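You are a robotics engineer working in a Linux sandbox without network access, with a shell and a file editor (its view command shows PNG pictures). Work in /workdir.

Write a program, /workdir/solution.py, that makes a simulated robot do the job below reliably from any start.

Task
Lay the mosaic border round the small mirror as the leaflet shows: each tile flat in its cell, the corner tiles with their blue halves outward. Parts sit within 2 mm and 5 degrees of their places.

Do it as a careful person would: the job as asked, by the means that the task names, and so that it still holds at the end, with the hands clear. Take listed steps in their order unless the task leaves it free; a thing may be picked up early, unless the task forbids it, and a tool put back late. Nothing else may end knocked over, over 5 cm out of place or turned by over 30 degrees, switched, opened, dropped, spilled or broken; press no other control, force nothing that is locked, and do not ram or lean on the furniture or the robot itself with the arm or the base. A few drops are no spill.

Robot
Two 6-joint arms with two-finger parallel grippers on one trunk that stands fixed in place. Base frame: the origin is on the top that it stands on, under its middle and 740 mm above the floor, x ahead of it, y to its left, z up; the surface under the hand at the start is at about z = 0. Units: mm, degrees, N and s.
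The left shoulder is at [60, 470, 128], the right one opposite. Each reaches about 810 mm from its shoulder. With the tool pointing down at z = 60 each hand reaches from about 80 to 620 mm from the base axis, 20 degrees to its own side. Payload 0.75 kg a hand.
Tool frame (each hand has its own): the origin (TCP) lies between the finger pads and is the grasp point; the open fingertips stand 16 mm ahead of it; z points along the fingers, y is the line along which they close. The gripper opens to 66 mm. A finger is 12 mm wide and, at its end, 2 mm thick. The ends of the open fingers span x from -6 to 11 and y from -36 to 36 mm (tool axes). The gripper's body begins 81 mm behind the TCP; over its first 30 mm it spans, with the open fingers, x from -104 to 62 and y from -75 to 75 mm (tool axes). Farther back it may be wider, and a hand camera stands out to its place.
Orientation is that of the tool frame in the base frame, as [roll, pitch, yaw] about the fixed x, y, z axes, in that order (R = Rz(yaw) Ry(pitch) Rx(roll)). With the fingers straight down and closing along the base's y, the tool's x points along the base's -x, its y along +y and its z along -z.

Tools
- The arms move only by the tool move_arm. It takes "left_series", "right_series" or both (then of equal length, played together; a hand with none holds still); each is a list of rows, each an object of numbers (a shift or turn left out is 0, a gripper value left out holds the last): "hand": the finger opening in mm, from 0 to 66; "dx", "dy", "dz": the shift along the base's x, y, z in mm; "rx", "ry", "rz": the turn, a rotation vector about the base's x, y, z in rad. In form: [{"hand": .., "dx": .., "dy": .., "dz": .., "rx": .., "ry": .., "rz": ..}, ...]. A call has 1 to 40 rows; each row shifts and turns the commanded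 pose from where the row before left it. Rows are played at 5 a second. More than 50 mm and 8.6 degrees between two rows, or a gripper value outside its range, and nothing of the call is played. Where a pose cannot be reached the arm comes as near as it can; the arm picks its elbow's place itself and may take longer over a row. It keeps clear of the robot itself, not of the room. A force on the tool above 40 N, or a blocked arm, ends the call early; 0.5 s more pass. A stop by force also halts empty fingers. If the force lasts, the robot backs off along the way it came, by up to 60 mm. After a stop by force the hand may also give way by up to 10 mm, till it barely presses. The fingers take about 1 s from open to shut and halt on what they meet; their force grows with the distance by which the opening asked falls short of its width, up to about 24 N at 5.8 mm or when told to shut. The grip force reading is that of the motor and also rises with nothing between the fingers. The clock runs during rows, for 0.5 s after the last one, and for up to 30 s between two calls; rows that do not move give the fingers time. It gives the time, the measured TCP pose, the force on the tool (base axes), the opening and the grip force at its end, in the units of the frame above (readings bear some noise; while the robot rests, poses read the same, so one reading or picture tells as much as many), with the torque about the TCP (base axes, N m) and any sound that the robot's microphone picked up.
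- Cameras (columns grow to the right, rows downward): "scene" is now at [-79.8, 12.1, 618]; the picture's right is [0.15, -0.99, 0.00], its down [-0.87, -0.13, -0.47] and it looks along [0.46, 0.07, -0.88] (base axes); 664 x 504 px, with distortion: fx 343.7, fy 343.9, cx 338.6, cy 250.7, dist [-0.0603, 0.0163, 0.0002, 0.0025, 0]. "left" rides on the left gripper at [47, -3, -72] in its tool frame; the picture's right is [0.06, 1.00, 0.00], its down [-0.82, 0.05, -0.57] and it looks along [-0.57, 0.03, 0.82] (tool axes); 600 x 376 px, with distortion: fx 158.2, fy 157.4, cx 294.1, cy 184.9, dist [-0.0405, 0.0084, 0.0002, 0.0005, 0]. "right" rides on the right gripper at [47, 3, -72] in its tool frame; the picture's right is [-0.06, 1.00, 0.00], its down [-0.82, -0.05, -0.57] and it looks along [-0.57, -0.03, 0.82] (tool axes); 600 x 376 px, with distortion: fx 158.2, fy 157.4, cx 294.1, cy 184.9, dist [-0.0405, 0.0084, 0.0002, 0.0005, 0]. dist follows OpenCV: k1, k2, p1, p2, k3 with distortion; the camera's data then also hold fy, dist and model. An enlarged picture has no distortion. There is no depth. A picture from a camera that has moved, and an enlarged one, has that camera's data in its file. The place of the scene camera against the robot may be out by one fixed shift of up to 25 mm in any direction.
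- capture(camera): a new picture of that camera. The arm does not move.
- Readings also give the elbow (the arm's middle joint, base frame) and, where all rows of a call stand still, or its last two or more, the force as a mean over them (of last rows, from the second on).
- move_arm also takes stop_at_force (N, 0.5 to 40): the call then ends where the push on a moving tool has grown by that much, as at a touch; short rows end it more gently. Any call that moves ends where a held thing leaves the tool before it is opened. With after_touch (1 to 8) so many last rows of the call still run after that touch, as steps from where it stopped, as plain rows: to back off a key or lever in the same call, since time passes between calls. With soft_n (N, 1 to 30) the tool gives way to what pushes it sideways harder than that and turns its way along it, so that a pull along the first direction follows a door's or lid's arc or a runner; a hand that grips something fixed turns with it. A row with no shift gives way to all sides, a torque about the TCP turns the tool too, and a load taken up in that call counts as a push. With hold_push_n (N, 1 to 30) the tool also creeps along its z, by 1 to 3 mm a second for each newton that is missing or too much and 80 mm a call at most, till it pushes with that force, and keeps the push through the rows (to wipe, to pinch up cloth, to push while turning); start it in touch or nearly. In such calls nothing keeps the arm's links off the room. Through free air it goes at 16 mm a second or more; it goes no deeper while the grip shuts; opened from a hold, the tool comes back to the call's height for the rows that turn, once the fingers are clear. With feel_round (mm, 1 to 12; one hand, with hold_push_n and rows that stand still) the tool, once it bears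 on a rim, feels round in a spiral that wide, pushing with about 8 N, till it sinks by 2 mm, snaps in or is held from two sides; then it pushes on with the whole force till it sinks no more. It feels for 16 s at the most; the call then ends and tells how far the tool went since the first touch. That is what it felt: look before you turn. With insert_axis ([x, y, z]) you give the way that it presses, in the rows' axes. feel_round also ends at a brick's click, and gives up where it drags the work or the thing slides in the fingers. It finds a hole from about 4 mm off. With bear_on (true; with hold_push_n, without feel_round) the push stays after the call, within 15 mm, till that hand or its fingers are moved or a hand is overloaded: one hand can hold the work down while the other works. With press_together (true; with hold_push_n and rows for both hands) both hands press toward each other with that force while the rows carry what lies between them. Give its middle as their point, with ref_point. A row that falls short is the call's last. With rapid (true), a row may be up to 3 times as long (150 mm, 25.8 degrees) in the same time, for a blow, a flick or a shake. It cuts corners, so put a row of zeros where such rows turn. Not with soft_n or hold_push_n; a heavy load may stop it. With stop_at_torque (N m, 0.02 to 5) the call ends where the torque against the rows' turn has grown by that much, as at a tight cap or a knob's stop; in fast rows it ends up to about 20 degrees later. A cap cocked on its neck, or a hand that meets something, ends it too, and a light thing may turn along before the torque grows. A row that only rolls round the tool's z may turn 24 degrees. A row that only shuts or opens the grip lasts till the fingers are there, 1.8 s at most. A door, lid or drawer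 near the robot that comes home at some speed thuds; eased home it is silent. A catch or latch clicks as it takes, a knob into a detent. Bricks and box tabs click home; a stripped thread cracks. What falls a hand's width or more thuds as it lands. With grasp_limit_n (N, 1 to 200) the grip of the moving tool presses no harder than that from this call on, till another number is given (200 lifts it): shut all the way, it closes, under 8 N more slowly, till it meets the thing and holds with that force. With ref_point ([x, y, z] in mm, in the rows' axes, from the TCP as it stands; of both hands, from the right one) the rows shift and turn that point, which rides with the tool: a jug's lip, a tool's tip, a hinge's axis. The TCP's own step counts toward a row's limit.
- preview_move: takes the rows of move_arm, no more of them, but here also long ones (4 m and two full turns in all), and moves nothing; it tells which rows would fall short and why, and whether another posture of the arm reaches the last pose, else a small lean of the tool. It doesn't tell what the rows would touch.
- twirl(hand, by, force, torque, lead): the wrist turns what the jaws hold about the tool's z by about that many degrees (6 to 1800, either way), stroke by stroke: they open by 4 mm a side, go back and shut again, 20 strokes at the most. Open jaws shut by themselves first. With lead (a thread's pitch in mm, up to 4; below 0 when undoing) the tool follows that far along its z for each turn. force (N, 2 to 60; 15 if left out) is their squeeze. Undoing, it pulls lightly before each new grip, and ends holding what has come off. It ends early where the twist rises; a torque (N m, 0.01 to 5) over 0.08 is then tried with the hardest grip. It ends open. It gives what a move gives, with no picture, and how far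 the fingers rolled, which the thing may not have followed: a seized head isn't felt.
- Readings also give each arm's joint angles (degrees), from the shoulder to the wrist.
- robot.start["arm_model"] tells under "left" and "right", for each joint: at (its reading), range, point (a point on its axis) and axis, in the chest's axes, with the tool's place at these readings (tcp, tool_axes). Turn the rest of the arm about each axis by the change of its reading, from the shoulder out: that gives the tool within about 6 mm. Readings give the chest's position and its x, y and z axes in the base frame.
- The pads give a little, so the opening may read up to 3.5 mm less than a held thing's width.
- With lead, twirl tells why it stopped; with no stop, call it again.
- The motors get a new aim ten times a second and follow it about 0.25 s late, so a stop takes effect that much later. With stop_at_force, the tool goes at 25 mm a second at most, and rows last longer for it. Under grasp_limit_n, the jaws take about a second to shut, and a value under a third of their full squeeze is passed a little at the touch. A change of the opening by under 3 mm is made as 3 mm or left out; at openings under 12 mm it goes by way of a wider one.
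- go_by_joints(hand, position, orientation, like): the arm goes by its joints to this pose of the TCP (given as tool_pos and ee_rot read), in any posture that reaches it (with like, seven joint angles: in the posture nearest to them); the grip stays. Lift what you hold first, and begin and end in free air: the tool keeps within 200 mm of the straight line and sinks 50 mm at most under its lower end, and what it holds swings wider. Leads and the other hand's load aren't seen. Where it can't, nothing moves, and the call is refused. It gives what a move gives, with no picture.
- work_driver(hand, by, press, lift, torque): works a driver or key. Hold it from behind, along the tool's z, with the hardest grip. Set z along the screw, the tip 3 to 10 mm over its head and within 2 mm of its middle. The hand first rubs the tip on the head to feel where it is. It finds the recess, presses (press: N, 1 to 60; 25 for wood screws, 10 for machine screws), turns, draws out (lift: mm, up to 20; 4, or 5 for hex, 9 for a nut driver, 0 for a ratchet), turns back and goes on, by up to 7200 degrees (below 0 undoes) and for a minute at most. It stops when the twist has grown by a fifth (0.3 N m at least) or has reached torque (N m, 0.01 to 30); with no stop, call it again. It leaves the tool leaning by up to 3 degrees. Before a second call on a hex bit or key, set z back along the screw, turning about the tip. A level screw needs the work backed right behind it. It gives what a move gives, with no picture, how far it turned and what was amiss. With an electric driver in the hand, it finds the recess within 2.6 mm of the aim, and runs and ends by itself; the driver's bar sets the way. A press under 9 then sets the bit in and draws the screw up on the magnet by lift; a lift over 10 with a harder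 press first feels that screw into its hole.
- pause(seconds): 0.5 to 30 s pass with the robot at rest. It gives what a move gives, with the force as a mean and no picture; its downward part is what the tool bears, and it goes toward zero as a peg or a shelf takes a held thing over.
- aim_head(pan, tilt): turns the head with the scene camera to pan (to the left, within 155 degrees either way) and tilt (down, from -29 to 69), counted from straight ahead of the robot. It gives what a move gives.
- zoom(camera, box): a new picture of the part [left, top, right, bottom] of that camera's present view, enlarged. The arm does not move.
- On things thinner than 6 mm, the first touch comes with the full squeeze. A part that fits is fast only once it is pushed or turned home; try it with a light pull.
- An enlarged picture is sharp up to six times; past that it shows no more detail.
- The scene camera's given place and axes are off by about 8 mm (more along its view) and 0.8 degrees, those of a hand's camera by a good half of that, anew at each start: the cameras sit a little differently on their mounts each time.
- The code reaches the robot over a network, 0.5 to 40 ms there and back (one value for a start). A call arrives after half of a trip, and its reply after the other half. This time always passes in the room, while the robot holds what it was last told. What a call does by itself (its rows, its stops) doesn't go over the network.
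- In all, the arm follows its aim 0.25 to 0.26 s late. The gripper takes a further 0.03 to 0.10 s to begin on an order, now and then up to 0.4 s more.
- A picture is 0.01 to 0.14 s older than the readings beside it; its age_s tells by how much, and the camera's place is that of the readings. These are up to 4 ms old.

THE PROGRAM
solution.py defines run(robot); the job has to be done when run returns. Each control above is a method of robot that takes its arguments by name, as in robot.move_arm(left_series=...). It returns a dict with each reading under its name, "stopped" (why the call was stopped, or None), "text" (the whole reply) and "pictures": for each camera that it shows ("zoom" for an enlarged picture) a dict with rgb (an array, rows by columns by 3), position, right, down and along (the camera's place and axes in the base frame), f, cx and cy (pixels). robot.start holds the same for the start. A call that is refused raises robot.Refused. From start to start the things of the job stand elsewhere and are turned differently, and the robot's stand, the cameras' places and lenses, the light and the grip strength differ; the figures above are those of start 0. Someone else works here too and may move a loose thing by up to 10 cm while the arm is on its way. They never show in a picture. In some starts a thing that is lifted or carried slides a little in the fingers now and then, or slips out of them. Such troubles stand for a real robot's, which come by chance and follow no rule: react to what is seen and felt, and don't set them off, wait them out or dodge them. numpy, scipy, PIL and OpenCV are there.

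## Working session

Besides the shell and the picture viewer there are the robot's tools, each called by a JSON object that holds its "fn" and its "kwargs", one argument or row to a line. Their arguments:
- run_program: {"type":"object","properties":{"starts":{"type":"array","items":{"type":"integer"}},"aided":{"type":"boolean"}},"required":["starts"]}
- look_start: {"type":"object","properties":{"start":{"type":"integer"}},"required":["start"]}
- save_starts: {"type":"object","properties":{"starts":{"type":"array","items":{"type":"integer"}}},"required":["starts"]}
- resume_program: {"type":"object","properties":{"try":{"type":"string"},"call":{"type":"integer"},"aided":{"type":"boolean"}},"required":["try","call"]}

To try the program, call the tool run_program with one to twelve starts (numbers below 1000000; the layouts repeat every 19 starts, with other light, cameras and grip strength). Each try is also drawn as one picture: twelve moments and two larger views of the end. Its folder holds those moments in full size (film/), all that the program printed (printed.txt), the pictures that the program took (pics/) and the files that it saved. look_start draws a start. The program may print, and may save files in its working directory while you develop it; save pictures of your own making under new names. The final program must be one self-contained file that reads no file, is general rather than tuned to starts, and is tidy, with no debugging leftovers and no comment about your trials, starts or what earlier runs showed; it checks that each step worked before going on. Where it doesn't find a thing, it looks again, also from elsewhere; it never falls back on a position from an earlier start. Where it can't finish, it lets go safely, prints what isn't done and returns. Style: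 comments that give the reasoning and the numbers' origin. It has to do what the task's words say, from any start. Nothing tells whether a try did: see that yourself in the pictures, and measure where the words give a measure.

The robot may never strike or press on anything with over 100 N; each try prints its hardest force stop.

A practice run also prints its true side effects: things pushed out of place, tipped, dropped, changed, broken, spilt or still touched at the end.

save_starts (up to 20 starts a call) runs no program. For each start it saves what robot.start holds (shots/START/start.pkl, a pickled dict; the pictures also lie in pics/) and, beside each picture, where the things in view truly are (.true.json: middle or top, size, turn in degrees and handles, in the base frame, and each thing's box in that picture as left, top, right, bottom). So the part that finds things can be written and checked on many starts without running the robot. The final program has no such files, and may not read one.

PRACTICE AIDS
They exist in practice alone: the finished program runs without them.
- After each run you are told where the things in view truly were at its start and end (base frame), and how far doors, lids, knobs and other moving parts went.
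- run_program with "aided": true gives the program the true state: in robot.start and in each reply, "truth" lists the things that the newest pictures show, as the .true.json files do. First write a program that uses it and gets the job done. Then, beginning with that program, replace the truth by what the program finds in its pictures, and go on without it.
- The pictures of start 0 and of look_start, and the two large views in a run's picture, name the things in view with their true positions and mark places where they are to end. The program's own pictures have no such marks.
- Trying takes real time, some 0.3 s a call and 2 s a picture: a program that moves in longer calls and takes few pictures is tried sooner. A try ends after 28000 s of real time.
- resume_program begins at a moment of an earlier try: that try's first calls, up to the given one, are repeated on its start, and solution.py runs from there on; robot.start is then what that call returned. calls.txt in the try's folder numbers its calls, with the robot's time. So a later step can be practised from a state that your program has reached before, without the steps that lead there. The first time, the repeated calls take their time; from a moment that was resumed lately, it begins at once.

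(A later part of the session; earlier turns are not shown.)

View /tmp/m0.png

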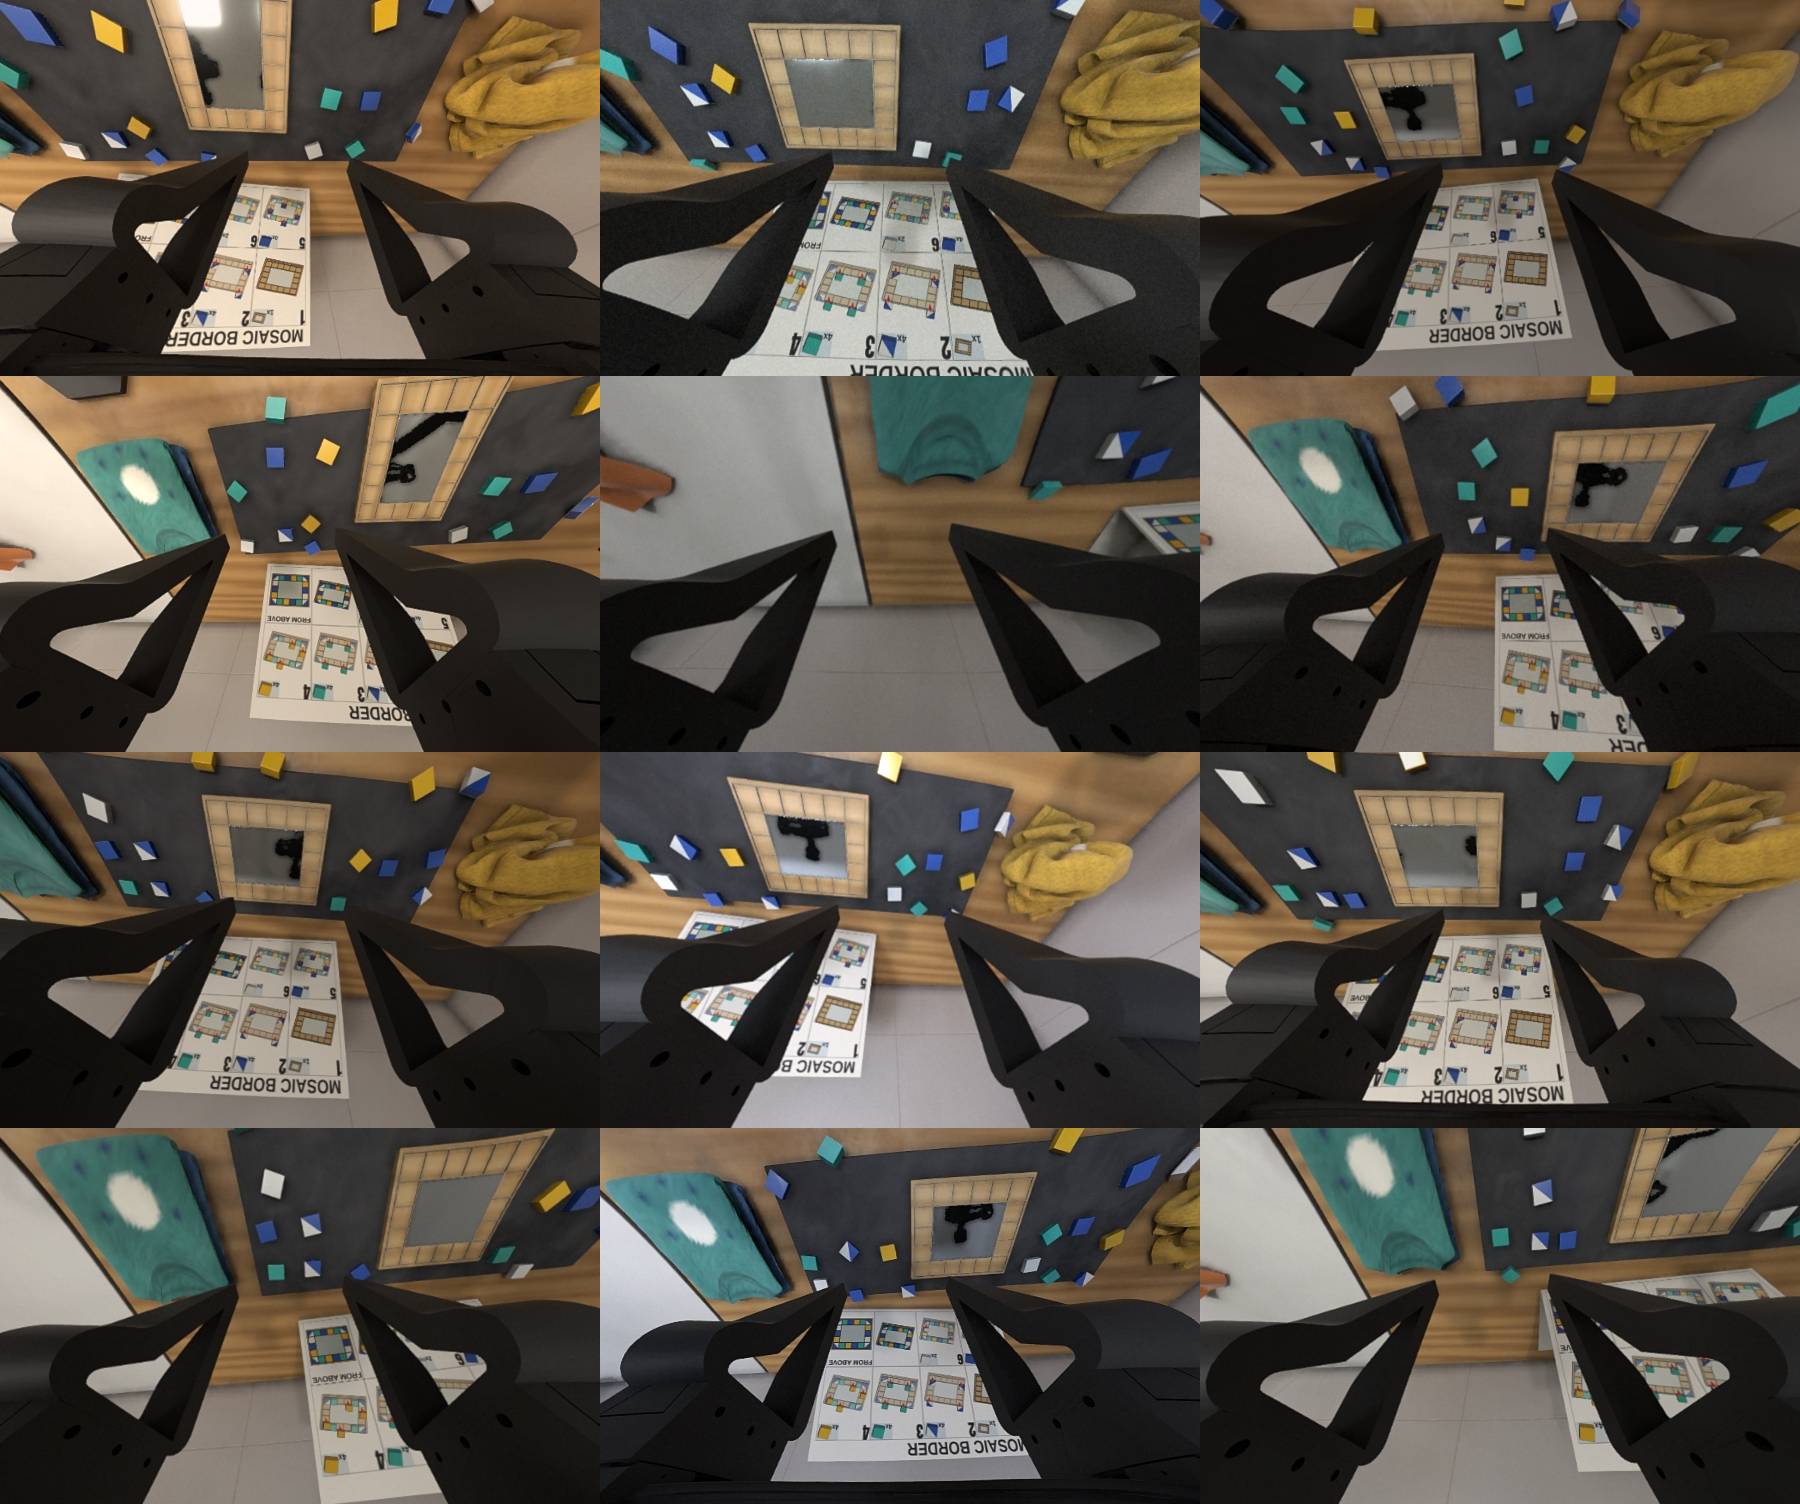

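```bash
cd /workdir; python3 -c "
import pickle, numpy as np, json
from scipy.spatial.transform import Rotation as Ro
np.set_printoptions(precision=3,suppress=True,linewidth=200)
for i in range(19):
    d=pickle.load(open(f'shots/{i}/start.pkl','rb'))
    for h in ('left','right'):
        p=d['pictures'][h]
        R=Ro.from_euler('xyz',d[h+'_ee_rot'],degrees=True).as_matrix()
        print(i,h,R.T@(p['position']-d[h+'_tool_pos']),R.T@p['right'],R.T@p['along'],p['f'],p['fy'],p['cx'],p['cy'],p['dist'][:2])
"; grep tile /tmp/all.txt | awk '{print}' | grep -v ' 0 \[10.0, 21.0\]' | sed 's/\[28.0, 28.0, 11.0\]//' | head -100; grep -c tile /tmp/all.txt; grep ' tile' /tmp/all.txt | grep -v '28.0, 28.0, 11.0'
```

```text
0 left [ 46.     -2.722 -72.313] [ 0.06   0.998 -0.001] [-0.574  0.035  0.818] 158.2 157.4 294.1 184.9 [-0.041  0.008]
0 right [ 47.672   2.755 -71.978] [-0.059  0.998 -0.001] [-0.573 -0.033  0.819] 158.2 157.4 294.1 184.9 [-0.041  0.008]
1 left [ 48.707  -3.967 -72.499] [ 0.058  0.998 -0.001] [-0.573  0.035  0.819] 158.2 157.4 294.1 184.9 [-0.041  0.008]
1 right [ 47.238   3.267 -72.202] [-0.059  0.998 -0.   ] [-0.574 -0.034  0.818] 158.2 157.4 294.1 184.9 [-0.041  0.008]
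2 left [ 48.605  -3.344 -72.201] [ 0.06   0.998 -0.   ] [-0.575  0.035  0.817] 158.2 157.4 294.1 184.9 [-0.041  0.008]
2 right [ 47.295   2.931 -71.706] [-0.059  0.998 -0.001] [-0.575 -0.033  0.818] 158.2 157.4 294.1 184.9 [-0.041  0.008]
3 left [ 48.804  -1.445 -72.08 ] [ 0.061  0.998 -0.   ] [-0.574  0.035  0.818] 158.2 157.4 294.1 184.9 [-0.041  0.008]
3 right [ 47.372   2.952 -72.181] [-0.059  0.998  0.001] [-0.573 -0.034  0.819] 158.2 157.4 294.1 184.9 [-0.041  0.008]
4 left [ 46.029  -1.921 -72.425] [0.057 0.998 0.   ] [-0.574  0.033  0.818] 158.2 157.4 294.1 184.9 [-0.041  0.008]
4 right [ 48.025   2.628 -72.115] [-0.062  0.998 -0.001] [-0.574 -0.035  0.818] 158.2 157.4 294.1 184.9 [-0.041  0.008]
5 left [ 48.401  -1.828 -72.187] [ 0.061  0.998 -0.   ] [-0.574  0.035  0.818] 158.2 157.4 294.1 184.9 [-0.041  0.008]
5 right [ 47.45    2.879 -71.929] [-0.06   0.998 -0.   ] [-0.574 -0.034  0.818] 158.2 157.4 294.1 184.9 [-0.041  0.008]
6 left [ 48.632  -1.918 -72.207] [ 0.06   0.998 -0.001] [-0.575  0.035  0.818] 158.2 157.4 294.1 184.9 [-0.041  0.008]
6 right [ 47.102   2.825 -71.689] [-0.059  0.998 -0.001] [-0.575 -0.033  0.818] 158.2 157.4 294.1 184.9 [-0.041  0.008]
7 left [ 46.704  -1.719 -72.102] [0.061 0.998 0.001] [-0.572  0.035  0.82 ] 158.2 157.4 294.1 184.9 [-0.041  0.008]
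7 right [ 47.423   2.78  -71.91 ] [-0.058  0.998  0.001] [-0.573 -0.034  0.819] 158.2 157.4 294.1 184.9 [-0.041  0.008]
8 left [ 47.101  -1.599 -72.198] [ 0.061  0.998 -0.   ] [-0.573  0.035  0.819] 158.2 157.4 294.1 184.9 [-0.041  0.008]
8 right [ 47.626   2.804 -72.203] [-0.059  0.998  0.001] [-0.573 -0.035  0.819] 158.2 157.4 294.1 184.9 [-0.041  0.008]
9 left [ 47.402  -4.123 -71.827] [ 0.059  0.998 -0.   ] [-0.574  0.034  0.818] 158.2 157.4 294.1 184.9 [-0.041  0.008]
9 right [ 47.552   2.804 -72.122] [-0.06   0.998 -0.001] [-0.575 -0.034  0.817] 158.2 157.4 294.1 184.9 [-0.041  0.008]
10 left [ 48.104  -1.446 -71.985] [0.059 0.998 0.   ] [-0.574  0.034  0.819] 158.2 157.4 294.1 184.9 [-0.041  0.008]
10 right [ 47.298   2.753 -72.098] [-0.058  0.998 -0.001] [-0.574 -0.033  0.818] 158.2 157.4 294.1 184.9 [-0.041  0.008]
11 left [ 45.807  -3.367 -72.514] [0.061 0.998 0.001] [-0.573  0.034  0.819] 158.2 157.4 294.1 184.9 [-0.041  0.008]
11 right [ 47.726   2.852 -72.214] [-0.058  0.998  0.001] [-0.573 -0.035  0.819] 158.2 157.4 294.1 184.9 [-0.041  0.008]
12 left [ 48.803  -3.147 -71.898] [0.061 0.998 0.001] [-0.573  0.034  0.819] 158.2 157.4 294.1 184.9 [-0.041  0.008]
12 right [ 47.555   2.775 -71.811] [-0.06   0.998  0.001] [-0.574 -0.036  0.818] 158.2 157.4 294.1 184.9 [-0.041  0.008]
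13 left [ 45.972  -3.848 -72.397] [0.06  0.998 0.   ] [-0.574  0.034  0.818] 158.2 157.4 294.1 184.9 [-0.041  0.008]
13 right [ 47.833   3.047 -72.396] [-0.06   0.998 -0.001] [-0.575 -0.034  0.818] 158.2 157.4 294.1 184.9 [-0.041  0.008]
14 left [ 48.83   -2.22  -72.009] [0.06  0.998 0.   ] [-0.574  0.034  0.818] 158.2 157.4 294.1 184.9 [-0.041  0.008]
14 right [ 47.446   2.886 -72.023] [-0.06   0.998  0.001] [-0.574 -0.035  0.818] 158.2 157.4 294.1 184.9 [-0.041  0.008]
15 left [ 48.496  -3.73  -72.006] [ 0.061  0.998 -0.   ] [-0.575  0.035  0.818] 158.2 157.4 294.1 184.9 [-0.041  0.008]
15 right [ 47.198   3.352 -72.204] [-0.061  0.998  0.   ] [-0.574 -0.035  0.818] 158.2 157.4 294.1 184.9 [-0.041  0.008]
16 left [ 48.105  -4.444 -72.216] [ 0.06   0.998 -0.001] [-0.574  0.035  0.818] 158.2 157.4 294.1 184.9 [-0.041  0.008]
16 right [ 47.604   3.071 -72.099] [-0.059  0.998  0.   ] [-0.574 -0.034  0.818] 158.2 157.4 294.1 184.9 [-0.041  0.008]
17 left [ 45.899  -3.122 -72.318] [0.06  0.998 0.   ] [-0.574  0.034  0.818] 158.2 157.4 294.1 184.9 [-0.041  0.008]
17 right [ 47.6     2.951 -72.298] [-0.06   0.998 -0.   ] [-0.574 -0.034  0.818] 158.2 157.4 294.1 184.9 [-0.041  0.008]
18 left [ 48.423  -3.429 -72.02 ] [ 0.06   0.998 -0.001] [-0.575  0.035  0.817] 158.2 157.4 294.1 184.9 [-0.041  0.008]
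18 right [ 47.497   2.955 -71.899] [-0.061  0.998 -0.   ] [-0.576 -0.035  0.817] 158.2 157.4 294.1 184.9 [-0.041  0.008]
     teal mosaic tile [206.0, -204.0, 12.0]  80.0 26 [0.0, 24.0]
     two-colour corner tile [210.0, 333.0, 13.0]  -26.0 44 [0.0, 27.0]
     two-colour corner tile [388.0, 337.0, 14.0]  45.0 29 [0.0, 29.0]
     teal mosaic tile [411.0, -231.0, 13.0]  -92.0 36 [0.0, 26.0]
     white mosaic tile [161.0, -185.0, 14.0]  130.0 29 [0.0, 28.0]
     yellow mosaic tile [151.0, 297.0, 11.0]  15.0 26 [0.0, 22.0]
     blue mosaic tile [209.0, 331.0, 13.0]  -114.0 45 [0.0, 27.0]
     two-colour corner tile [211.0, 236.0, 14.0]  22.0 35 [0.0, 29.0]
     yellow mosaic tile [185.0, 167.0, 6.0]  86.0 0 [0.0, 11.0]
     teal mosaic tile [204.0, -245.0, 11.0]  103.0 23 [0.0, 23.0]
     two-colour corner tile [209.0, 364.0, 13.0]  165.0 31 [0.0, 26.0]
     yellow mosaic tile [210.0, -30.0, 13.0]  87.0 37 [0.0, 26.0]
     yellow mosaic tile [211.0, 67.0, 14.0]  161.0 33 [0.0, 28.0]
     teal mosaic tile [210.0, -207.0, 14.0]  -40.0 27 [0.0, 28.0]
     two-colour corner tile [262.0, 338.0, 13.0]  -108.0 31 [0.0, 27.0]
     teal mosaic tile [465.0, -267.0, 12.0]  -138.0 21 [0.0, 24.0]
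     yellow mosaic tile [219.0, 343.0, 12.0]  -58.0 23 [0.0, 24.0]
     blue mosaic tile [453.0, 341.0, 12.0]  100.0 28 [0.0, 24.0]
     yellow mosaic tile [204.0, 124.0, 12.0]  128.0 21 [0.0, 24.0]
     teal mosaic tile [200.0, 27.0, 10.0]  -172.0 23 [0.0, 21.0]
     teal mosaic tile [465.0, -300.0, 12.0]  147.0 22 [0.0, 24.0]
     two-colour corner tile [472.0, 333.0, 6.0]  -162.0 0 [0.0, 11.0]
     yellow mosaic tile [169.0, -31.0, 6.0]  -106.0 0 [0.0, 11.0]
     teal mosaic tile [206.0, -180.0, 11.0]  -180.0 29 [0.0, 23.0]
     teal mosaic tile [198.0, -211.0, 11.0]  32.0 18 [0.0, 22.0]
     two-colour corner tile [438.0, 339.0, 13.0]  -67.0 28 [0.0, 26.0]
     two-colour corner tile [466.0, 261.0, 11.0]  -164.0 22 [0.0, 23.0]
     yellow mosaic tile [165.0, -25.0, 6.0]  -6.0 0 [0.0, 11.0]
     teal mosaic tile [203.0, 139.0, 11.0]  -79.0 23 [0.0, 23.0]
     two-colour corner tile [454.0, 339.0, 13.0]  153.0 41 [0.0, 26.0]
     blue mosaic tile [198.0, 299.0, 6.0]  2.0 0 [0.0, 11.0]
     teal mosaic tile [148.0, 37.0, 6.0]  94.0 0 [0.0, 11.0]
     blue mosaic tile [408.0, -223.0, 14.0]  -72.0 34 [0.0, 29.0]
     teal mosaic tile [133.0, 217.0, 6.0]  -100.0 0 [0.0, 11.0]
     two-colour corner tile [159.0, 306.0, 13.0]  -23.0 28 [0.0, 26.0]
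     two-colour corner tile [193.0, 389.0, 12.0]  -94.0 33 [0.0, 25.0]
     yellow mosaic tile [124.0, 155.0, 6.0]  -19.0 0 [0.0, 11.0]
     two-colour corner tile [228.0, 340.0, 13.0]  59.0 25 [0.0, 26.0]
     blue mosaic tile [200.0, 259.0, 11.0]  105.0 21 [0.0, 22.0]
     teal mosaic tile [207.0, -264.0, 12.0]  -53.0 23 [0.0, 25.0]
     two-colour corner tile [261.0, 343.0, 12.0]  -79.0 24 [0.0, 23.0]
     yellow mosaic tile [130.0, 157.0, 6.0]  -2.0 0 [0.0, 11.0]
     yellow mosaic tile [347.0, 338.0, 13.0]  -14.0 31 [0.0, 27.0]
     teal mosaic tile [133.0, -28.0, 6.0]  77.0 0 [0.0, 11.0]
     teal mosaic tile [208.0, -235.0, 13.0]  157.0 26 [0.0, 26.0]
     yellow mosaic tile [174.0, -109.0, 6.0]  -167.0 0 [0.0, 11.0]
     yellow mosaic tile [462.0, 299.0, 13.0]  17.0 28 [0.0, 26.0]
     blue mosaic tile [450.0, 342.0, 12.0]  -16.0 32 [0.0, 24.0]
     teal mosaic tile [466.0, -242.0, 11.0]  170.0 24 [0.0, 23.0]
     yellow mosaic tile [160.0, 72.0, 6.0]  54.0 0 [0.0, 11.0]
     yellow mosaic tile [210.0, 63.0, 14.0]  172.0 38 [0.0, 27.0]
     two-colour corner tile [361.0, 340.0, 12.0]  2.0 32 [0.0, 25.0]
     yellow mosaic tile [208.0, 318.0, 12.0]  95.0 31 [0.0, 25.0]
285
```

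```bash
cd /workdir; cat > solution.py <<'EOF'
import numpy as np, time, pickle, os
def run(robot):
    print(os.getcwd(), os.listdir('.'))
    s=robot.start
    print(s.keys())
    t=time.time()
    r=robot.move_arm(left_series=[{"dy":40,"dz":10}]*5, right_series=[{"dy":-40}]*5)
    print(time.time()-t, r['text'], r['pictures'].keys())
    t=time.time()
    r=robot.zoom(camera='scene', box=[320,0,540,180])
    print(time.time()-t, r['text'], {k:{a:(b if a!='rgb' else b.shape) for a,b in v.items()} for k,v in r['pictures'].items()})
    r=robot.zoom(camera='scene', box=[445,100,515,175])
    r=robot.zoom(camera='scene', box=[305,175,415,285])
    print(time.time()-t, r['text'], {k:{a:(b if a!='rgb' else b.shape) for a,b in v.items()} for k,v in r['pictures'].items()})
    t=time.time()
    r=robot.move_arm(left_series=[{"dy":-35,"dz":-20,"dx":-5}]*8)
    print(time.time()-t, r['text'], r['pictures'].keys())
    t=time.time()
    r=robot.capture(camera='left')
    print(time.time()-t, r['text'], r['pictures'].keys())
    t=time.time()
    r=robot.zoom(camera='left', box=[150,0,450,188])
    print(time.time()-t, r['text'], {k:{a:(b if a!='rgb' else b.shape) for a,b in v.items()} for k,v in r['pictures'].items()})
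    r=robot.zoom(camera='left', box=[250,60,350,160])
    print(time.time()-t, r['text'], {k:{a:(b if a!='rgb' else b.shape) for a,b in v.items()} for k,v in r['pictures'].items()})
    print(r.get('truth'))
    t=time.time()
    r=robot.pause(seconds=0.5)
    print(time.time()-t, r['text'])
    print(robot.preview_move(left_series=[{"dz":-40}])['text'])
    print([a for a in dir(robot) if not a.startswith('_')])
EOF
```

```text
(no output)
```

{"fn": "run_program", "kwargs": {
  "starts": [0],
  "aided": true
}}

```text
start 0: the program ran to its end; ended at 5 s after 10 calls; force stops 0; side effects: none; picture: runs/003_start0/film.png
truly, at the start (base frame, mm): small mirror board middle [290.0, 13.0, 17.0], turned -2.0 degrees; two-colour corner tile middle [210.0, 333.0, 13.0], turned -26.0 degrees; two-colour corner tile middle [405.0, -213.0, 16.0], turned -91.0 degrees; two-colour corner tile middle [447.0, -58.0, 16.0], turned -11.0 degrees; two-colour corner tile middle [388.0, 337.0, 14.0], turned 45.0 degrees; teal mosaic tile middle [422.0, 227.0, 16.0], turned -138.0 degrees; yellow mosaic tile middle [235.0, 216.0, 16.0], turned 108.0 degrees; blue mosaic tile middle [441.0, -157.0, 16.0], turned -62.0 degrees; teal mosaic tile middle [206.0, -204.0, 12.0], turned 80.0 degrees; yellow mosaic tile middle [384.0, -159.0, 16.0], turned 46.0 degrees; blue mosaic tile middle [216.0, 283.0, 16.0], turned -5.0 degrees; white mosaic tile middle [427.0, 146.0, 16.0], turned 113.0 degrees; teal mosaic tile middle [311.0, -291.0, 16.0], turned -50.0 degrees; yellow mosaic tile middle [265.0, -129.0, 16.0], turned 63.0 degrees; blue mosaic tile middle [335.0, 229.0, 16.0], turned -86.0 degrees; teal mosaic tile middle [335.0, 163.0, 16.0],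 turned -99.0 degrees
truly, at the end (base frame, mm): small mirror board middle [290.0, 13.0, 17.0], turned -2.0 degrees; two-colour corner tile middle [210.0, 333.0, 13.0], turned -26.0 degrees; two-colour corner tile middle [405.0, -213.0, 16.0], turned -91.0 degrees; two-colour corner tile middle [447.0, -58.0, 16.0], turned -11.0 degrees; two-colour corner tile middle [388.0, 337.0, 14.0], turned 45.0 degrees; teal mosaic tile middle [422.0, 227.0, 16.0], turned -138.0 degrees; yellow mosaic tile middle [235.0, 216.0, 16.0], turned 108.0 degrees; blue mosaic tile middle [441.0, -157.0, 16.0], turned -62.0 degrees; teal mosaic tile middle [206.0, -204.0, 12.0], turned 80.0 degrees; yellow mosaic tile middle [384.0, -159.0, 16.0], turned 46.0 degrees; blue mosaic tile middle [216.0, 283.0, 16.0], turned -5.0 degrees; white mosaic tile middle [427.0, 146.0, 16.0], turned 113.0 degrees; teal mosaic tile middle [311.0, -291.0, 16.0], turned -50.0 degrees; yellow mosaic tile middle [265.0, -129.0, 16.0], turned 63.0 degrees; blue mosaic tile middle [335.0, 229.0, 16.0], turned -86.0 degrees; teal mosaic tile middle [335.0, 163.0, 16.0], turned -99.0 degrees
': [28.0, 28.0, 11.0], 'yaw': 45.0, 'tilt': 29, 'foot_top_z': [0.0, 29.0]}, {'name': 'teal mosaic tile', 'centre': [422.0, 227.0, 16.0], 'size': [28.0, 28.0, 11.0], 'yaw': -138.0, 'tilt': 0, 'foot_top_z': [10.0, 21.0]}, {'name': 'yellow mosaic tile', 'centre': [235.0, 216.0, 16.0], 'size': [28.0, 28.0, 11.0], 'yaw': 108.0, 'tilt': 0, 'foot_top_z': [10.0, 21.0]}, {'name': 'blue mosaic tile', 'centre': [441.0, -157.0, 16.0], 'size': [28.0, 28.0, 11.0], 'yaw': -62.0, 'tilt': 0, 'foot_top_z': [10.0, 21.0]}, {'name': 'teal mosaic tile', 'centre': [206.0, -204.0, 12.0], 'size': [28.0, 28.0, 11.0], 'yaw': 80.0, 'tilt': 26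, 'foot_top_z': [0.0, 24.0]}, {'name': 'yellow mosaic tile', 'centre': [384.0, -159.0, 16.0], 'size': [28.0, 28.0, 11.0], 'yaw': 46.0, 'tilt': 0, 'foot_top_z': [10.0, 21.0]}, {'name': 'blue mosaic tile', 'centre': [216.0, 283.0, 16.0], 'size': [28.0, 28.0, 11.0], 'yaw': -5.0, 'tilt': 0, 'foot_top_z': [10.0, 21.0]}, {'name': 'white mosaic tile', 'centre': [427.0, 146.0, 16.0], 'size': [28.0, 28.0, 11.0], 'yaw': 113.0, 'tilt': 0, 'foot_top_z': [10.0, 21.0]}, {'name': 'teal mosaic tile', 'centre': [311.0, -291.0, 16.0], 'size': [28.0, 28.0, 11.0], 'yaw': -50.0, 'tilt': 0, 'foot_top_z': [10.0, 21.0]}, {'name': 'yellow mosaic tile', 'centre': [265.0, -129.0, 16.0], 'size': [28.0, 28.0, 11.0], 'yaw': 63.0, 'tilt': 0, 'foot_top_z': [10.0, 21.0]}, {'name': 'blue mosaic tile', 'centre': [335.0, 229.0, 16.0], 'size': [28.0, 28.0, 11.0], 'yaw': -86.0, 'tilt': 0, 'foot_top_z': [10.0, 21.0]}, {'name': 'teal mosaic tile', 'centre': [335.0, 163.0, 16.0], 'size': [28.0, 28.0, 11.0], 'yaw': -99.0, 'tilt': 0, 'foot_top_z': [10.0, 21.0]}]
0.7743277549743652 clock: 4.9
left_tool_pos: [298.9, 21.3, 114.9]
left_ee_rot: [179.5, -0.2, 179.8]
left_ft_force: [-2.9, 6.4, -0.5]
left_mean force: [-3.2, 6.38, -1.24]
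left_wrist_torque: [-0.05, 0.04, -0.03]
left_opening: 65.9
left_finger_force: 0.0
left_joint angles: [62.0, 32.7, 0.0, 63.8, 0.0, 84.0, 61.7]
left_elbow: [160.0, 282.9, 347.9]
right_tool_pos: [305.6, -383.3, 252.1]
right_ee_rot: [-179.9, -0.8, -180.0]
right_ft_force: [4.6, 1.0, 2.5]
right_mean force: [4.1, 2.24, 1.84]
right_wrist_torque: [-0.02, -0.09, 0.0]
right_opening: 65.9
right_finger_force: 0.1
right_joint angles: [19.3, -18.0, 0.0, 104.1, 0.2, 94.7, 19.2]
right_elbow: [25.9, -482.0, 431.9]
chest position: [0.1, -0.1, 128.2]
chest axes: [[1.0, 0.0, 0.0], [0.0, 1.0, 0.0], [0.0, 0.0, 1.0]]
head pan, tilt: [8.6, 62.0]
every row is in reach
['Refused', 'start']
```

```bash
cd /workdir; ls -R runs/003_start0 | head -60; cut -c1-600 runs/003_start0/printed.txt | grep -v -E '^(left|right|chest|head)' ; cat runs/003_start0/calls.txt
```

```text
runs/003_start0:
calls.txt
film
film.png
pics
printed.txt
solution.py

runs/003_start0/film:
00_0s.png
01_0s.png
02_0s.png
03_0s.png
04_0s.png
05_0s.png
06_5s.png
07_5s.png
08_5s.png
09_5s.png
10_5s.png
11_5s.png

runs/003_start0/pics:
000_left.json
000_left.png
000_right.json
000_right.png
000_scene.json
000_scene.png
002_zoom.json
002_zoom.png
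003_zoom.json
003_zoom.png
004_zoom.json
004_zoom.png
006_left.json
006_left.png
007_zoom.json
007_zoom.png
008_zoom.json
008_zoom.png
/workdir/runs/003_start0 ['.link', 'solution.py', 'printed.txt', 'pics']
dict_keys(['stopped', 'text', 'clock', 'left_tool_pos', 'left_ee_rot', 'left_ft_force', 'left_wrist_torque', 'left_opening', 'left_finger_force', 'left_joint angles', 'left_elbow', 'right_tool_pos', 'right_ee_rot', 'right_ft_force', 'right_wrist_torque', 'right_opening', 'right_finger_force', 'right_joint angles', 'right_elbow', 'chest position', 'chest axes', 'head pan, tilt', 'truth', 'pictures', 'arm_model'])
1.3865125179290771 clock: 1.6
0.7413091659545898 2.65 times; it has an f, cx and cy of its own {'zoom': {'position': array([-79.9,  12.1, 618. ]), 'right': array([ 0.1495, -0.9888,  0.    ]), 'down': array([-0.8727, -0.1319, -0.4701]), 'along': array([ 0.4648,  0.0703, -0.8826]), 'f': 911.8, 'cx': 80.9, 'cy': 692.4, 'age_s': 0.049, 'rgb': (504, 664, 3)}}
1.882446050643921 4.57 times; it has an f, cx and cy of its own {'zoom': {'position': array([-79.9,  12.1, 618. ]), 'right': array([ 0.1495, -0.9888,  0.    ]), 'down': array([-0.8727, -0.1319, -0.4701]), 'along': array([ 0.4648,  0.0703, -0.8826]), 'f': 1570.2, 'cx': 234.1, 'cy': 347.3, 'age_s': 0.043, 'rgb': (504, 664, 3)}}
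1.66339111328125 clock: 3.8
0.5794365406036377 taken dict_keys(['left'])
0.46103692054748535 1.89 times; it has an f, cx and cy of its own {'zoom': {'position': array([254. ,  18.9, 187.2]), 'right': array([-0.0571,  0.9983,  0.0098]), 'down': array([0.8186, 0.0412, 0.5728]), 'along': array([ 0.5715,  0.0407, -0.8196]), 'f': 299.4, 'cx': 288.9, 'cy': 370.4, 'age_s': 0.041, 'rgb': (377, 600, 3)}}
0.9087591171264648 3.62 times; it has an f, cx and cy of its own {'zoom': {'position': array([254. ,  18.8, 187.2]), 'right': array([-0.0572,  0.9983,  0.0096]), 'down': array([0.8186, 0.0414, 0.5728]), 'along': array([ 0.5715,  0.0406, -0.8196]), 'f': 573.0, 'cx': 278.1, 'cy': 467.5, 'age_s': 0.028, 'rgb': (377, 600, 3)}}
[{'name': 'small mirror board', 'centre': [290.0, 13.0, 17.0], 'size': [198.0, 167.0, 15.0], 'yaw': -2.0, 'tilt': 0, 'foot_top_z': [10.0, 25.0]}, {'name': 'two-colour corner tile', 'centre': [210.0, 333.0, 13.0], 'size': [28.0, 28.0, 11.0], 'yaw': -26.0, 'tilt': 44, 'foot_top_z': [0.0, 27.0]}, {'name': 'two-colour corner tile', 'centre': [405.0, -213.0, 16.0], 'size': [28.0, 28.0, 11.0], 'yaw': -91.0, 'tilt': 0, 'foot_top_z': [10.0, 21.0]}, {'name': 'two-colour corner tile', 'centre': [447.0, -58.0, 16.0], 'size': [28.0, 28.0, 11.0], 'yaw': -11.0, 'tilt': 0, 'foot_top_z': [10.0, 21.0]}, {'name
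0.7743277549743652 clock: 4.9
every row is in reach
['Refused', 'start']
1 1.6 s move_arm
2 1.6 s zoom
3 1.6 s zoom
4 1.6 s zoom
5 3.8 s move_arm
6 3.8 s capture
7 3.8 s zoom
8 3.8 s zoom
9 4.9 s pause
10 4.9 s preview_move
```

```bash
cd /workdir; cat > mont.py <<'EOF'
import sys
from PIL import Image
def mont(paths,out,cols=3,scale=1.0):
    ims=[Image.open(p).convert('RGB') for p in paths]
    w=max(i.size[0] for i in ims);h=max(i.size[1] for i in ims)
    W=Image.new('RGB',(w*min(cols,len(ims)),h*((len(ims)+cols-1)//cols)))
    for j,im in enumerate(ims): W.paste(im,(w*(j%cols),h*(j//cols)))
    if scale!=1: W=W.resize((int(W.size[0]*scale),int(W.size[1]*scale)),Image.LANCZOS)
    W.save(out)
if __name__=='__main__':
    mont(sys.argv[4:],sys.argv[1],int(sys.argv[2]),float(sys.argv[3]))
EOF
python3 mont.py /tmp/a.png 3 1 runs/003_start0/pics/00[2-8]*.png
```

```text
(no output)
```

View /tmp/a.png

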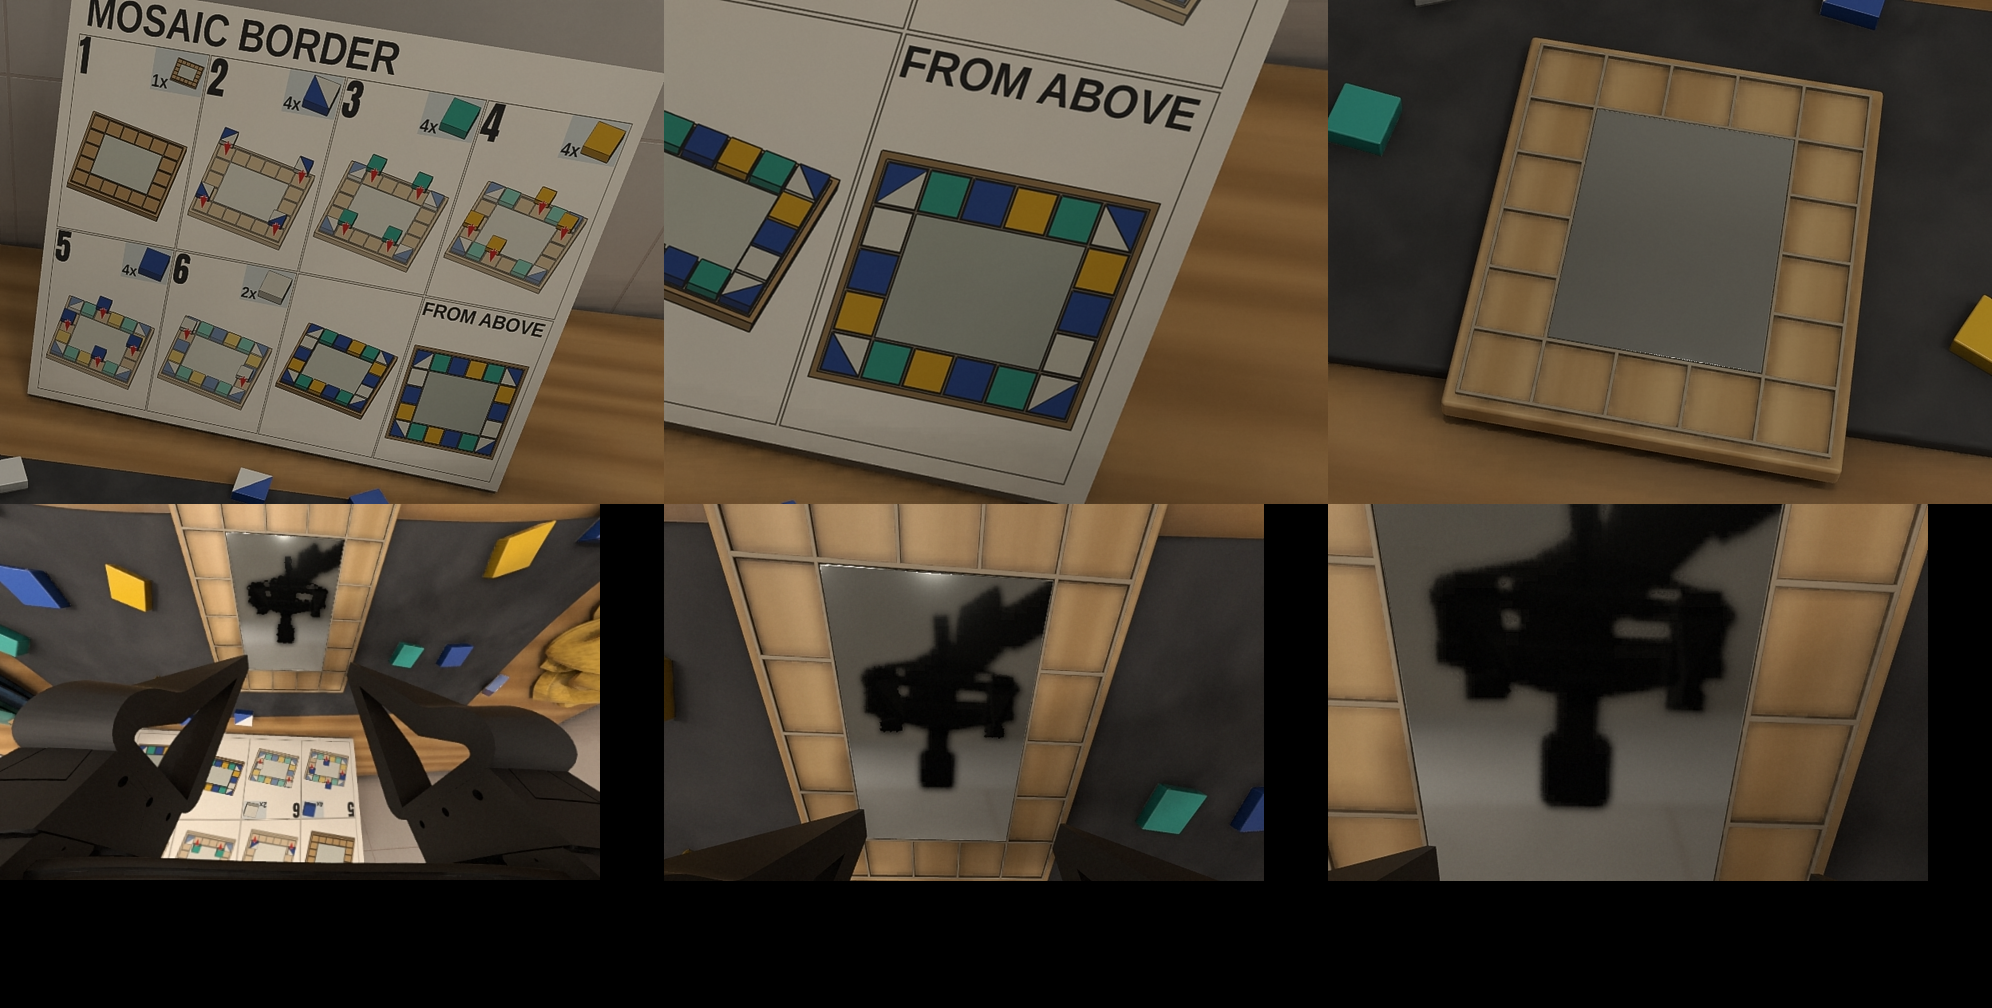

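```bash
cd /workdir; cat > solution.py <<'EOF'
import numpy as np, time, pickle, os
def run(robot):
    log=[]
    def rec(tag,r,**k):
        d={a:b for a,b in r.items() if a not in('text',)}
        d['tag']=tag; d.update(k); log.append(d); return r
    rec('start',robot.start)
    r=rec('mv',robot.move_arm(right_series=[{"dy":-40}]*4))
    r=rec('go',robot.go_by_joints(hand='left',position=[300,60,120],orientation=[180,0,180]))
    print(r['text'])
    rec('cap',robot.capture(camera='left'))
    rec('z',robot.zoom(camera='left',box=[0,0,600,376]))
    r=rec('go',robot.go_by_joints(hand='left',position=[300,75,60],orientation=[180,0,180]))
    print(r['left_tool_pos'],r['left_ee_rot'])
    rec('cap',robot.capture(camera='left'))
    for box in ([150,0,450,188],[250,0,350,62],[250,60,350,122],[250,120,350,182],[200,120,300,182],[300,120,400,182]):
        r=rec('z',robot.zoom(camera='left',box=box)); print(r['text'])
    for o in (45,28,0):
        r=rec('mv',robot.move_arm(left_series=[{"hand":o}]*3)); print(r['left_opening'],r['left_finger_force'])
        rec('cap',robot.capture(camera='left'))
        rec('z',robot.zoom(camera='left',box=[220,110,380,210]))
    r=rec('mv',robot.move_arm(left_series=[{"hand":66}]*3))
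    # small steps
    for ax in ('dx','dy','dz'):
        for s in [1]*8+[-1]*16+[1]*8:
            r=rec('step',robot.move_arm(left_series=[{ax:s}]),ax=ax,s=s)
            print(ax,s,r['left_tool_pos'],r['left_ee_rot'],r['left_joint angles'],r['left_ft_force'])
    pickle.dump(log,open('log.pkl','wb'))
EOF
```

```text
(no output)
```

{"fn": "run_program", "kwargs": {
  "starts": [0],
  "aided": true
}}

```text
start 0: the program ran to its end; ended at 79 s after 118 calls; force stops 0; side effects: none; picture: runs/004_start0/film.png
truly, at the start (base frame, mm): small mirror board middle [290.0, 13.0, 17.0], turned -2.0 degrees; two-colour corner tile middle [210.0, 333.0, 13.0], turned -26.0 degrees; two-colour corner tile middle [405.0, -213.0, 16.0], turned -91.0 degrees; two-colour corner tile middle [447.0, -58.0, 16.0], turned -11.0 degrees; two-colour corner tile middle [388.0, 337.0, 14.0], turned 45.0 degrees; teal mosaic tile middle [422.0, 227.0, 16.0], turned -138.0 degrees; yellow mosaic tile middle [235.0, 216.0, 16.0], turned 108.0 degrees; blue mosaic tile middle [441.0, -157.0, 16.0], turned -62.0 degrees; teal mosaic tile middle [206.0, -204.0, 12.0], turned 80.0 degrees; yellow mosaic tile middle [384.0, -159.0, 16.0], turned 46.0 degrees; blue mosaic tile middle [216.0, 283.0, 16.0], turned -5.0 degrees; white mosaic tile middle [427.0, 146.0, 16.0], turned 113.0 degrees; teal mosaic tile middle [311.0, -291.0, 16.0], turned -50.0 degrees; yellow mosaic tile middle [265.0, -129.0, 16.0], turned 63.0 degrees; blue mosaic tile middle [335.0, 229.0, 16.0], turned -86.0 degrees; teal mosaic tile middle [335.0, 163.0, 16.0], turned -99.0 degrees
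truly, at the end (base frame, mm): small mirror board middle [290.0, 13.0, 17.0], turned -2.0 degrees; two-colour corner tile middle [210.0, 333.0, 13.0], turned -26.0 degrees; two-colour corner tile middle [405.0, -213.0, 16.0], turned -91.0 degrees; two-colour corner tile middle [447.0, -58.0, 16.0], turned -11.0 degrees; two-colour corner tile middle [388.0, 337.0, 14.0], turned 45.0 degrees; teal mosaic tile middle [422.0, 227.0, 16.0], turned -138.0 degrees; yellow mosaic tile middle [235.0, 216.0, 16.0], turned 108.0 degrees; blue mosaic tile middle [441.0, -157.0, 16.0], turned -62.0 degrees; teal mosaic tile middle [206.0, -204.0, 12.0], turned 80.0 degrees; yellow mosaic tile middle [384.0, -159.0, 16.0], turned 46.0 degrees; blue mosaic tile middle [216.0, 283.0, 16.0], turned -5.0 degrees; white mosaic tile middle [427.0, 146.0, 16.0], turned 113.0 degrees; teal mosaic tile middle [311.0, -291.0, 16.0], turned -50.0 degrees; yellow mosaic tile middle [265.0, -129.0, 16.0], turned 63.0 degrees; blue mosaic tile middle [335.0, 229.0, 16.0], turned -86.0 degrees; teal mosaic tile middle [335.0, 163.0, 16.0], turned -99.0 degrees
58.8, 27.2, 0.0, 86.2, 0.1, 69.0, 58.8] [-0.8, -0.8, -1.9]
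dz -1 [296.7, 78.6, 49.6] [178.1, -1.2, -179.8] [58.8, 27.1, 0.0, 86.2, 0.1, 69.0, 58.8] [0.8, -0.9, -1.2]
dz -1 [296.9, 78.4, 49.7] [178.2, -1.2, -179.8] [58.8, 27.1, 0.0, 86.1, 0.1, 68.9, 58.8] [0.0, -1.8, -1.1]
dz -1 [297.4, 77.7, 49.8] [178.4, -1.1, -179.9] [58.8, 27.1, 0.0, 86.1, 0.1, 68.7, 58.8] [1.6, -4.3, -1.2]
dz -1 [297.6, 77.5, 49.8] [178.5, -1.0, -179.9] [58.8, 27.1, 0.0, 86.2, 0.1, 68.6, 58.8] [1.5, -3.1, 0.7]
dz -1 [297.9, 76.7, 49.8] [178.6, -0.9, -179.9] [58.8, 27.1, 0.0, 86.2, 0.1, 68.4, 58.8] [2.5, -4.7, 0.1]
dz -1 [298.1, 76.5, 49.7] [178.7, -0.9, -179.9] [58.8, 27.1, 0.0, 86.2, 0.1, 68.3, 58.8] [1.4, -3.2, -0.2]
dz -1 [298.1, 76.6, 49.7] [178.7, -0.9, -179.9] [58.8, 27.1, 0.0, 86.2, 0.1, 68.3, 58.8] [1.2, -2.7, 1.2]
dz -1 [298.3, 76.6, 49.0] [178.8, -0.8, -179.9] [58.8, 27.1, 0.0, 86.3, 0.1, 68.0, 58.8] [3.4, -4.2, 1.4]
dz -1 [298.4, 76.4, 48.7] [178.9, -0.7, -179.9] [58.8, 27.1, 0.0, 86.4, 0.1, 67.8, 58.8] [0.9, -1.3, 1.2]
dz -1 [298.6, 76.3, 48.2] [179.0, -0.7, -179.9] [58.8, 27.1, 0.0, 86.6, 0.1, 67.6, 58.8] [1.5, -2.6, 2.0]
dz -1 [298.6, 76.2, 48.1] [179.1, -0.7, -179.9] [58.7, 27.1, 0.0, 86.6, 0.1, 67.5, 58.8] [1.4, -2.4, 1.2]
dz -1 [298.9, 75.9, 47.9] [179.2, -0.6, -179.9] [58.7, 27.1, 0.0, 86.6, 0.1, 67.4, 58.8] [0.7, -1.6, 1.6]
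dz -1 [298.3, 76.8, 46.2] [179.1, -0.6, -179.9] [58.7, 27.1, 0.0, 86.9, 0.1, 67.1, 58.8] [1.0, -3.0, 1.6]
dz -1 [298.4, 76.8, 46.0] [179.1, -0.6, -179.9] [58.7, 27.1, 0.0, 87.0, 0.1, 67.0, 58.8] [0.9, -2.1, 0.8]
dz -1 [298.6, 76.4, 45.8] [179.2, -0.5, -179.9] [58.7, 27.1, 0.0, 87.0, 0.1, 66.9, 58.8] [0.9, -2.7, 1.3]
dz 1 [298.6, 76.5, 45.7] [179.2, -0.5, -179.9] [58.7, 27.1, 0.0, 87.0, 0.1, 66.9, 58.8] [0.6, -0.6, 1.5]
dz 1 [298.7, 76.7, 45.7] [179.2, -0.6, -179.9] [58.7, 27.1, 0.0, 87.0, 0.1, 66.9, 58.8] [-0.5, 0.0, -0.4]
dz 1 [298.7, 76.7, 45.7] [179.2, -0.6, -179.9] [58.7, 27.1, 0.0, 87.0, 0.1, 66.9, 58.8] [0.1, -0.1, 0.2]
dz 1 [298.4, 77.1, 45.7] [179.1, -0.6, -179.9] [58.7, 27.1, 0.0, 87.0, 0.1, 67.0, 58.8] [-0.2, -0.3, -0.3]
dz 1 [297.9, 77.6, 45.6] [178.9, -0.7, -179.9] [58.7, 27.1, 0.0, 87.0, 0.1, 67.2, 58.8] [-1.9, 2.8, -1.5]
dz 1 [297.9, 77.7, 45.7] [178.9, -0.8, -179.9] [58.7, 27.1, 0.0, 87.0, 0.1, 67.3, 58.8] [-0.3, 0.6, -1.6]
dz 1 [297.7, 78.1, 45.8] [178.8, -0.8, -179.9] [58.7, 27.1, 0.0, 87.0, 0.1, 67.4, 58.8] [-0.4, 1.4, -1.6]
dz 1 [297.4, 78.8, 46.1] [178.6, -0.9, -179.9] [58.7, 27.1, 0.0, 87.0, 0.1, 67.7, 58.8] [-2.2, 3.2, -1.8]
```

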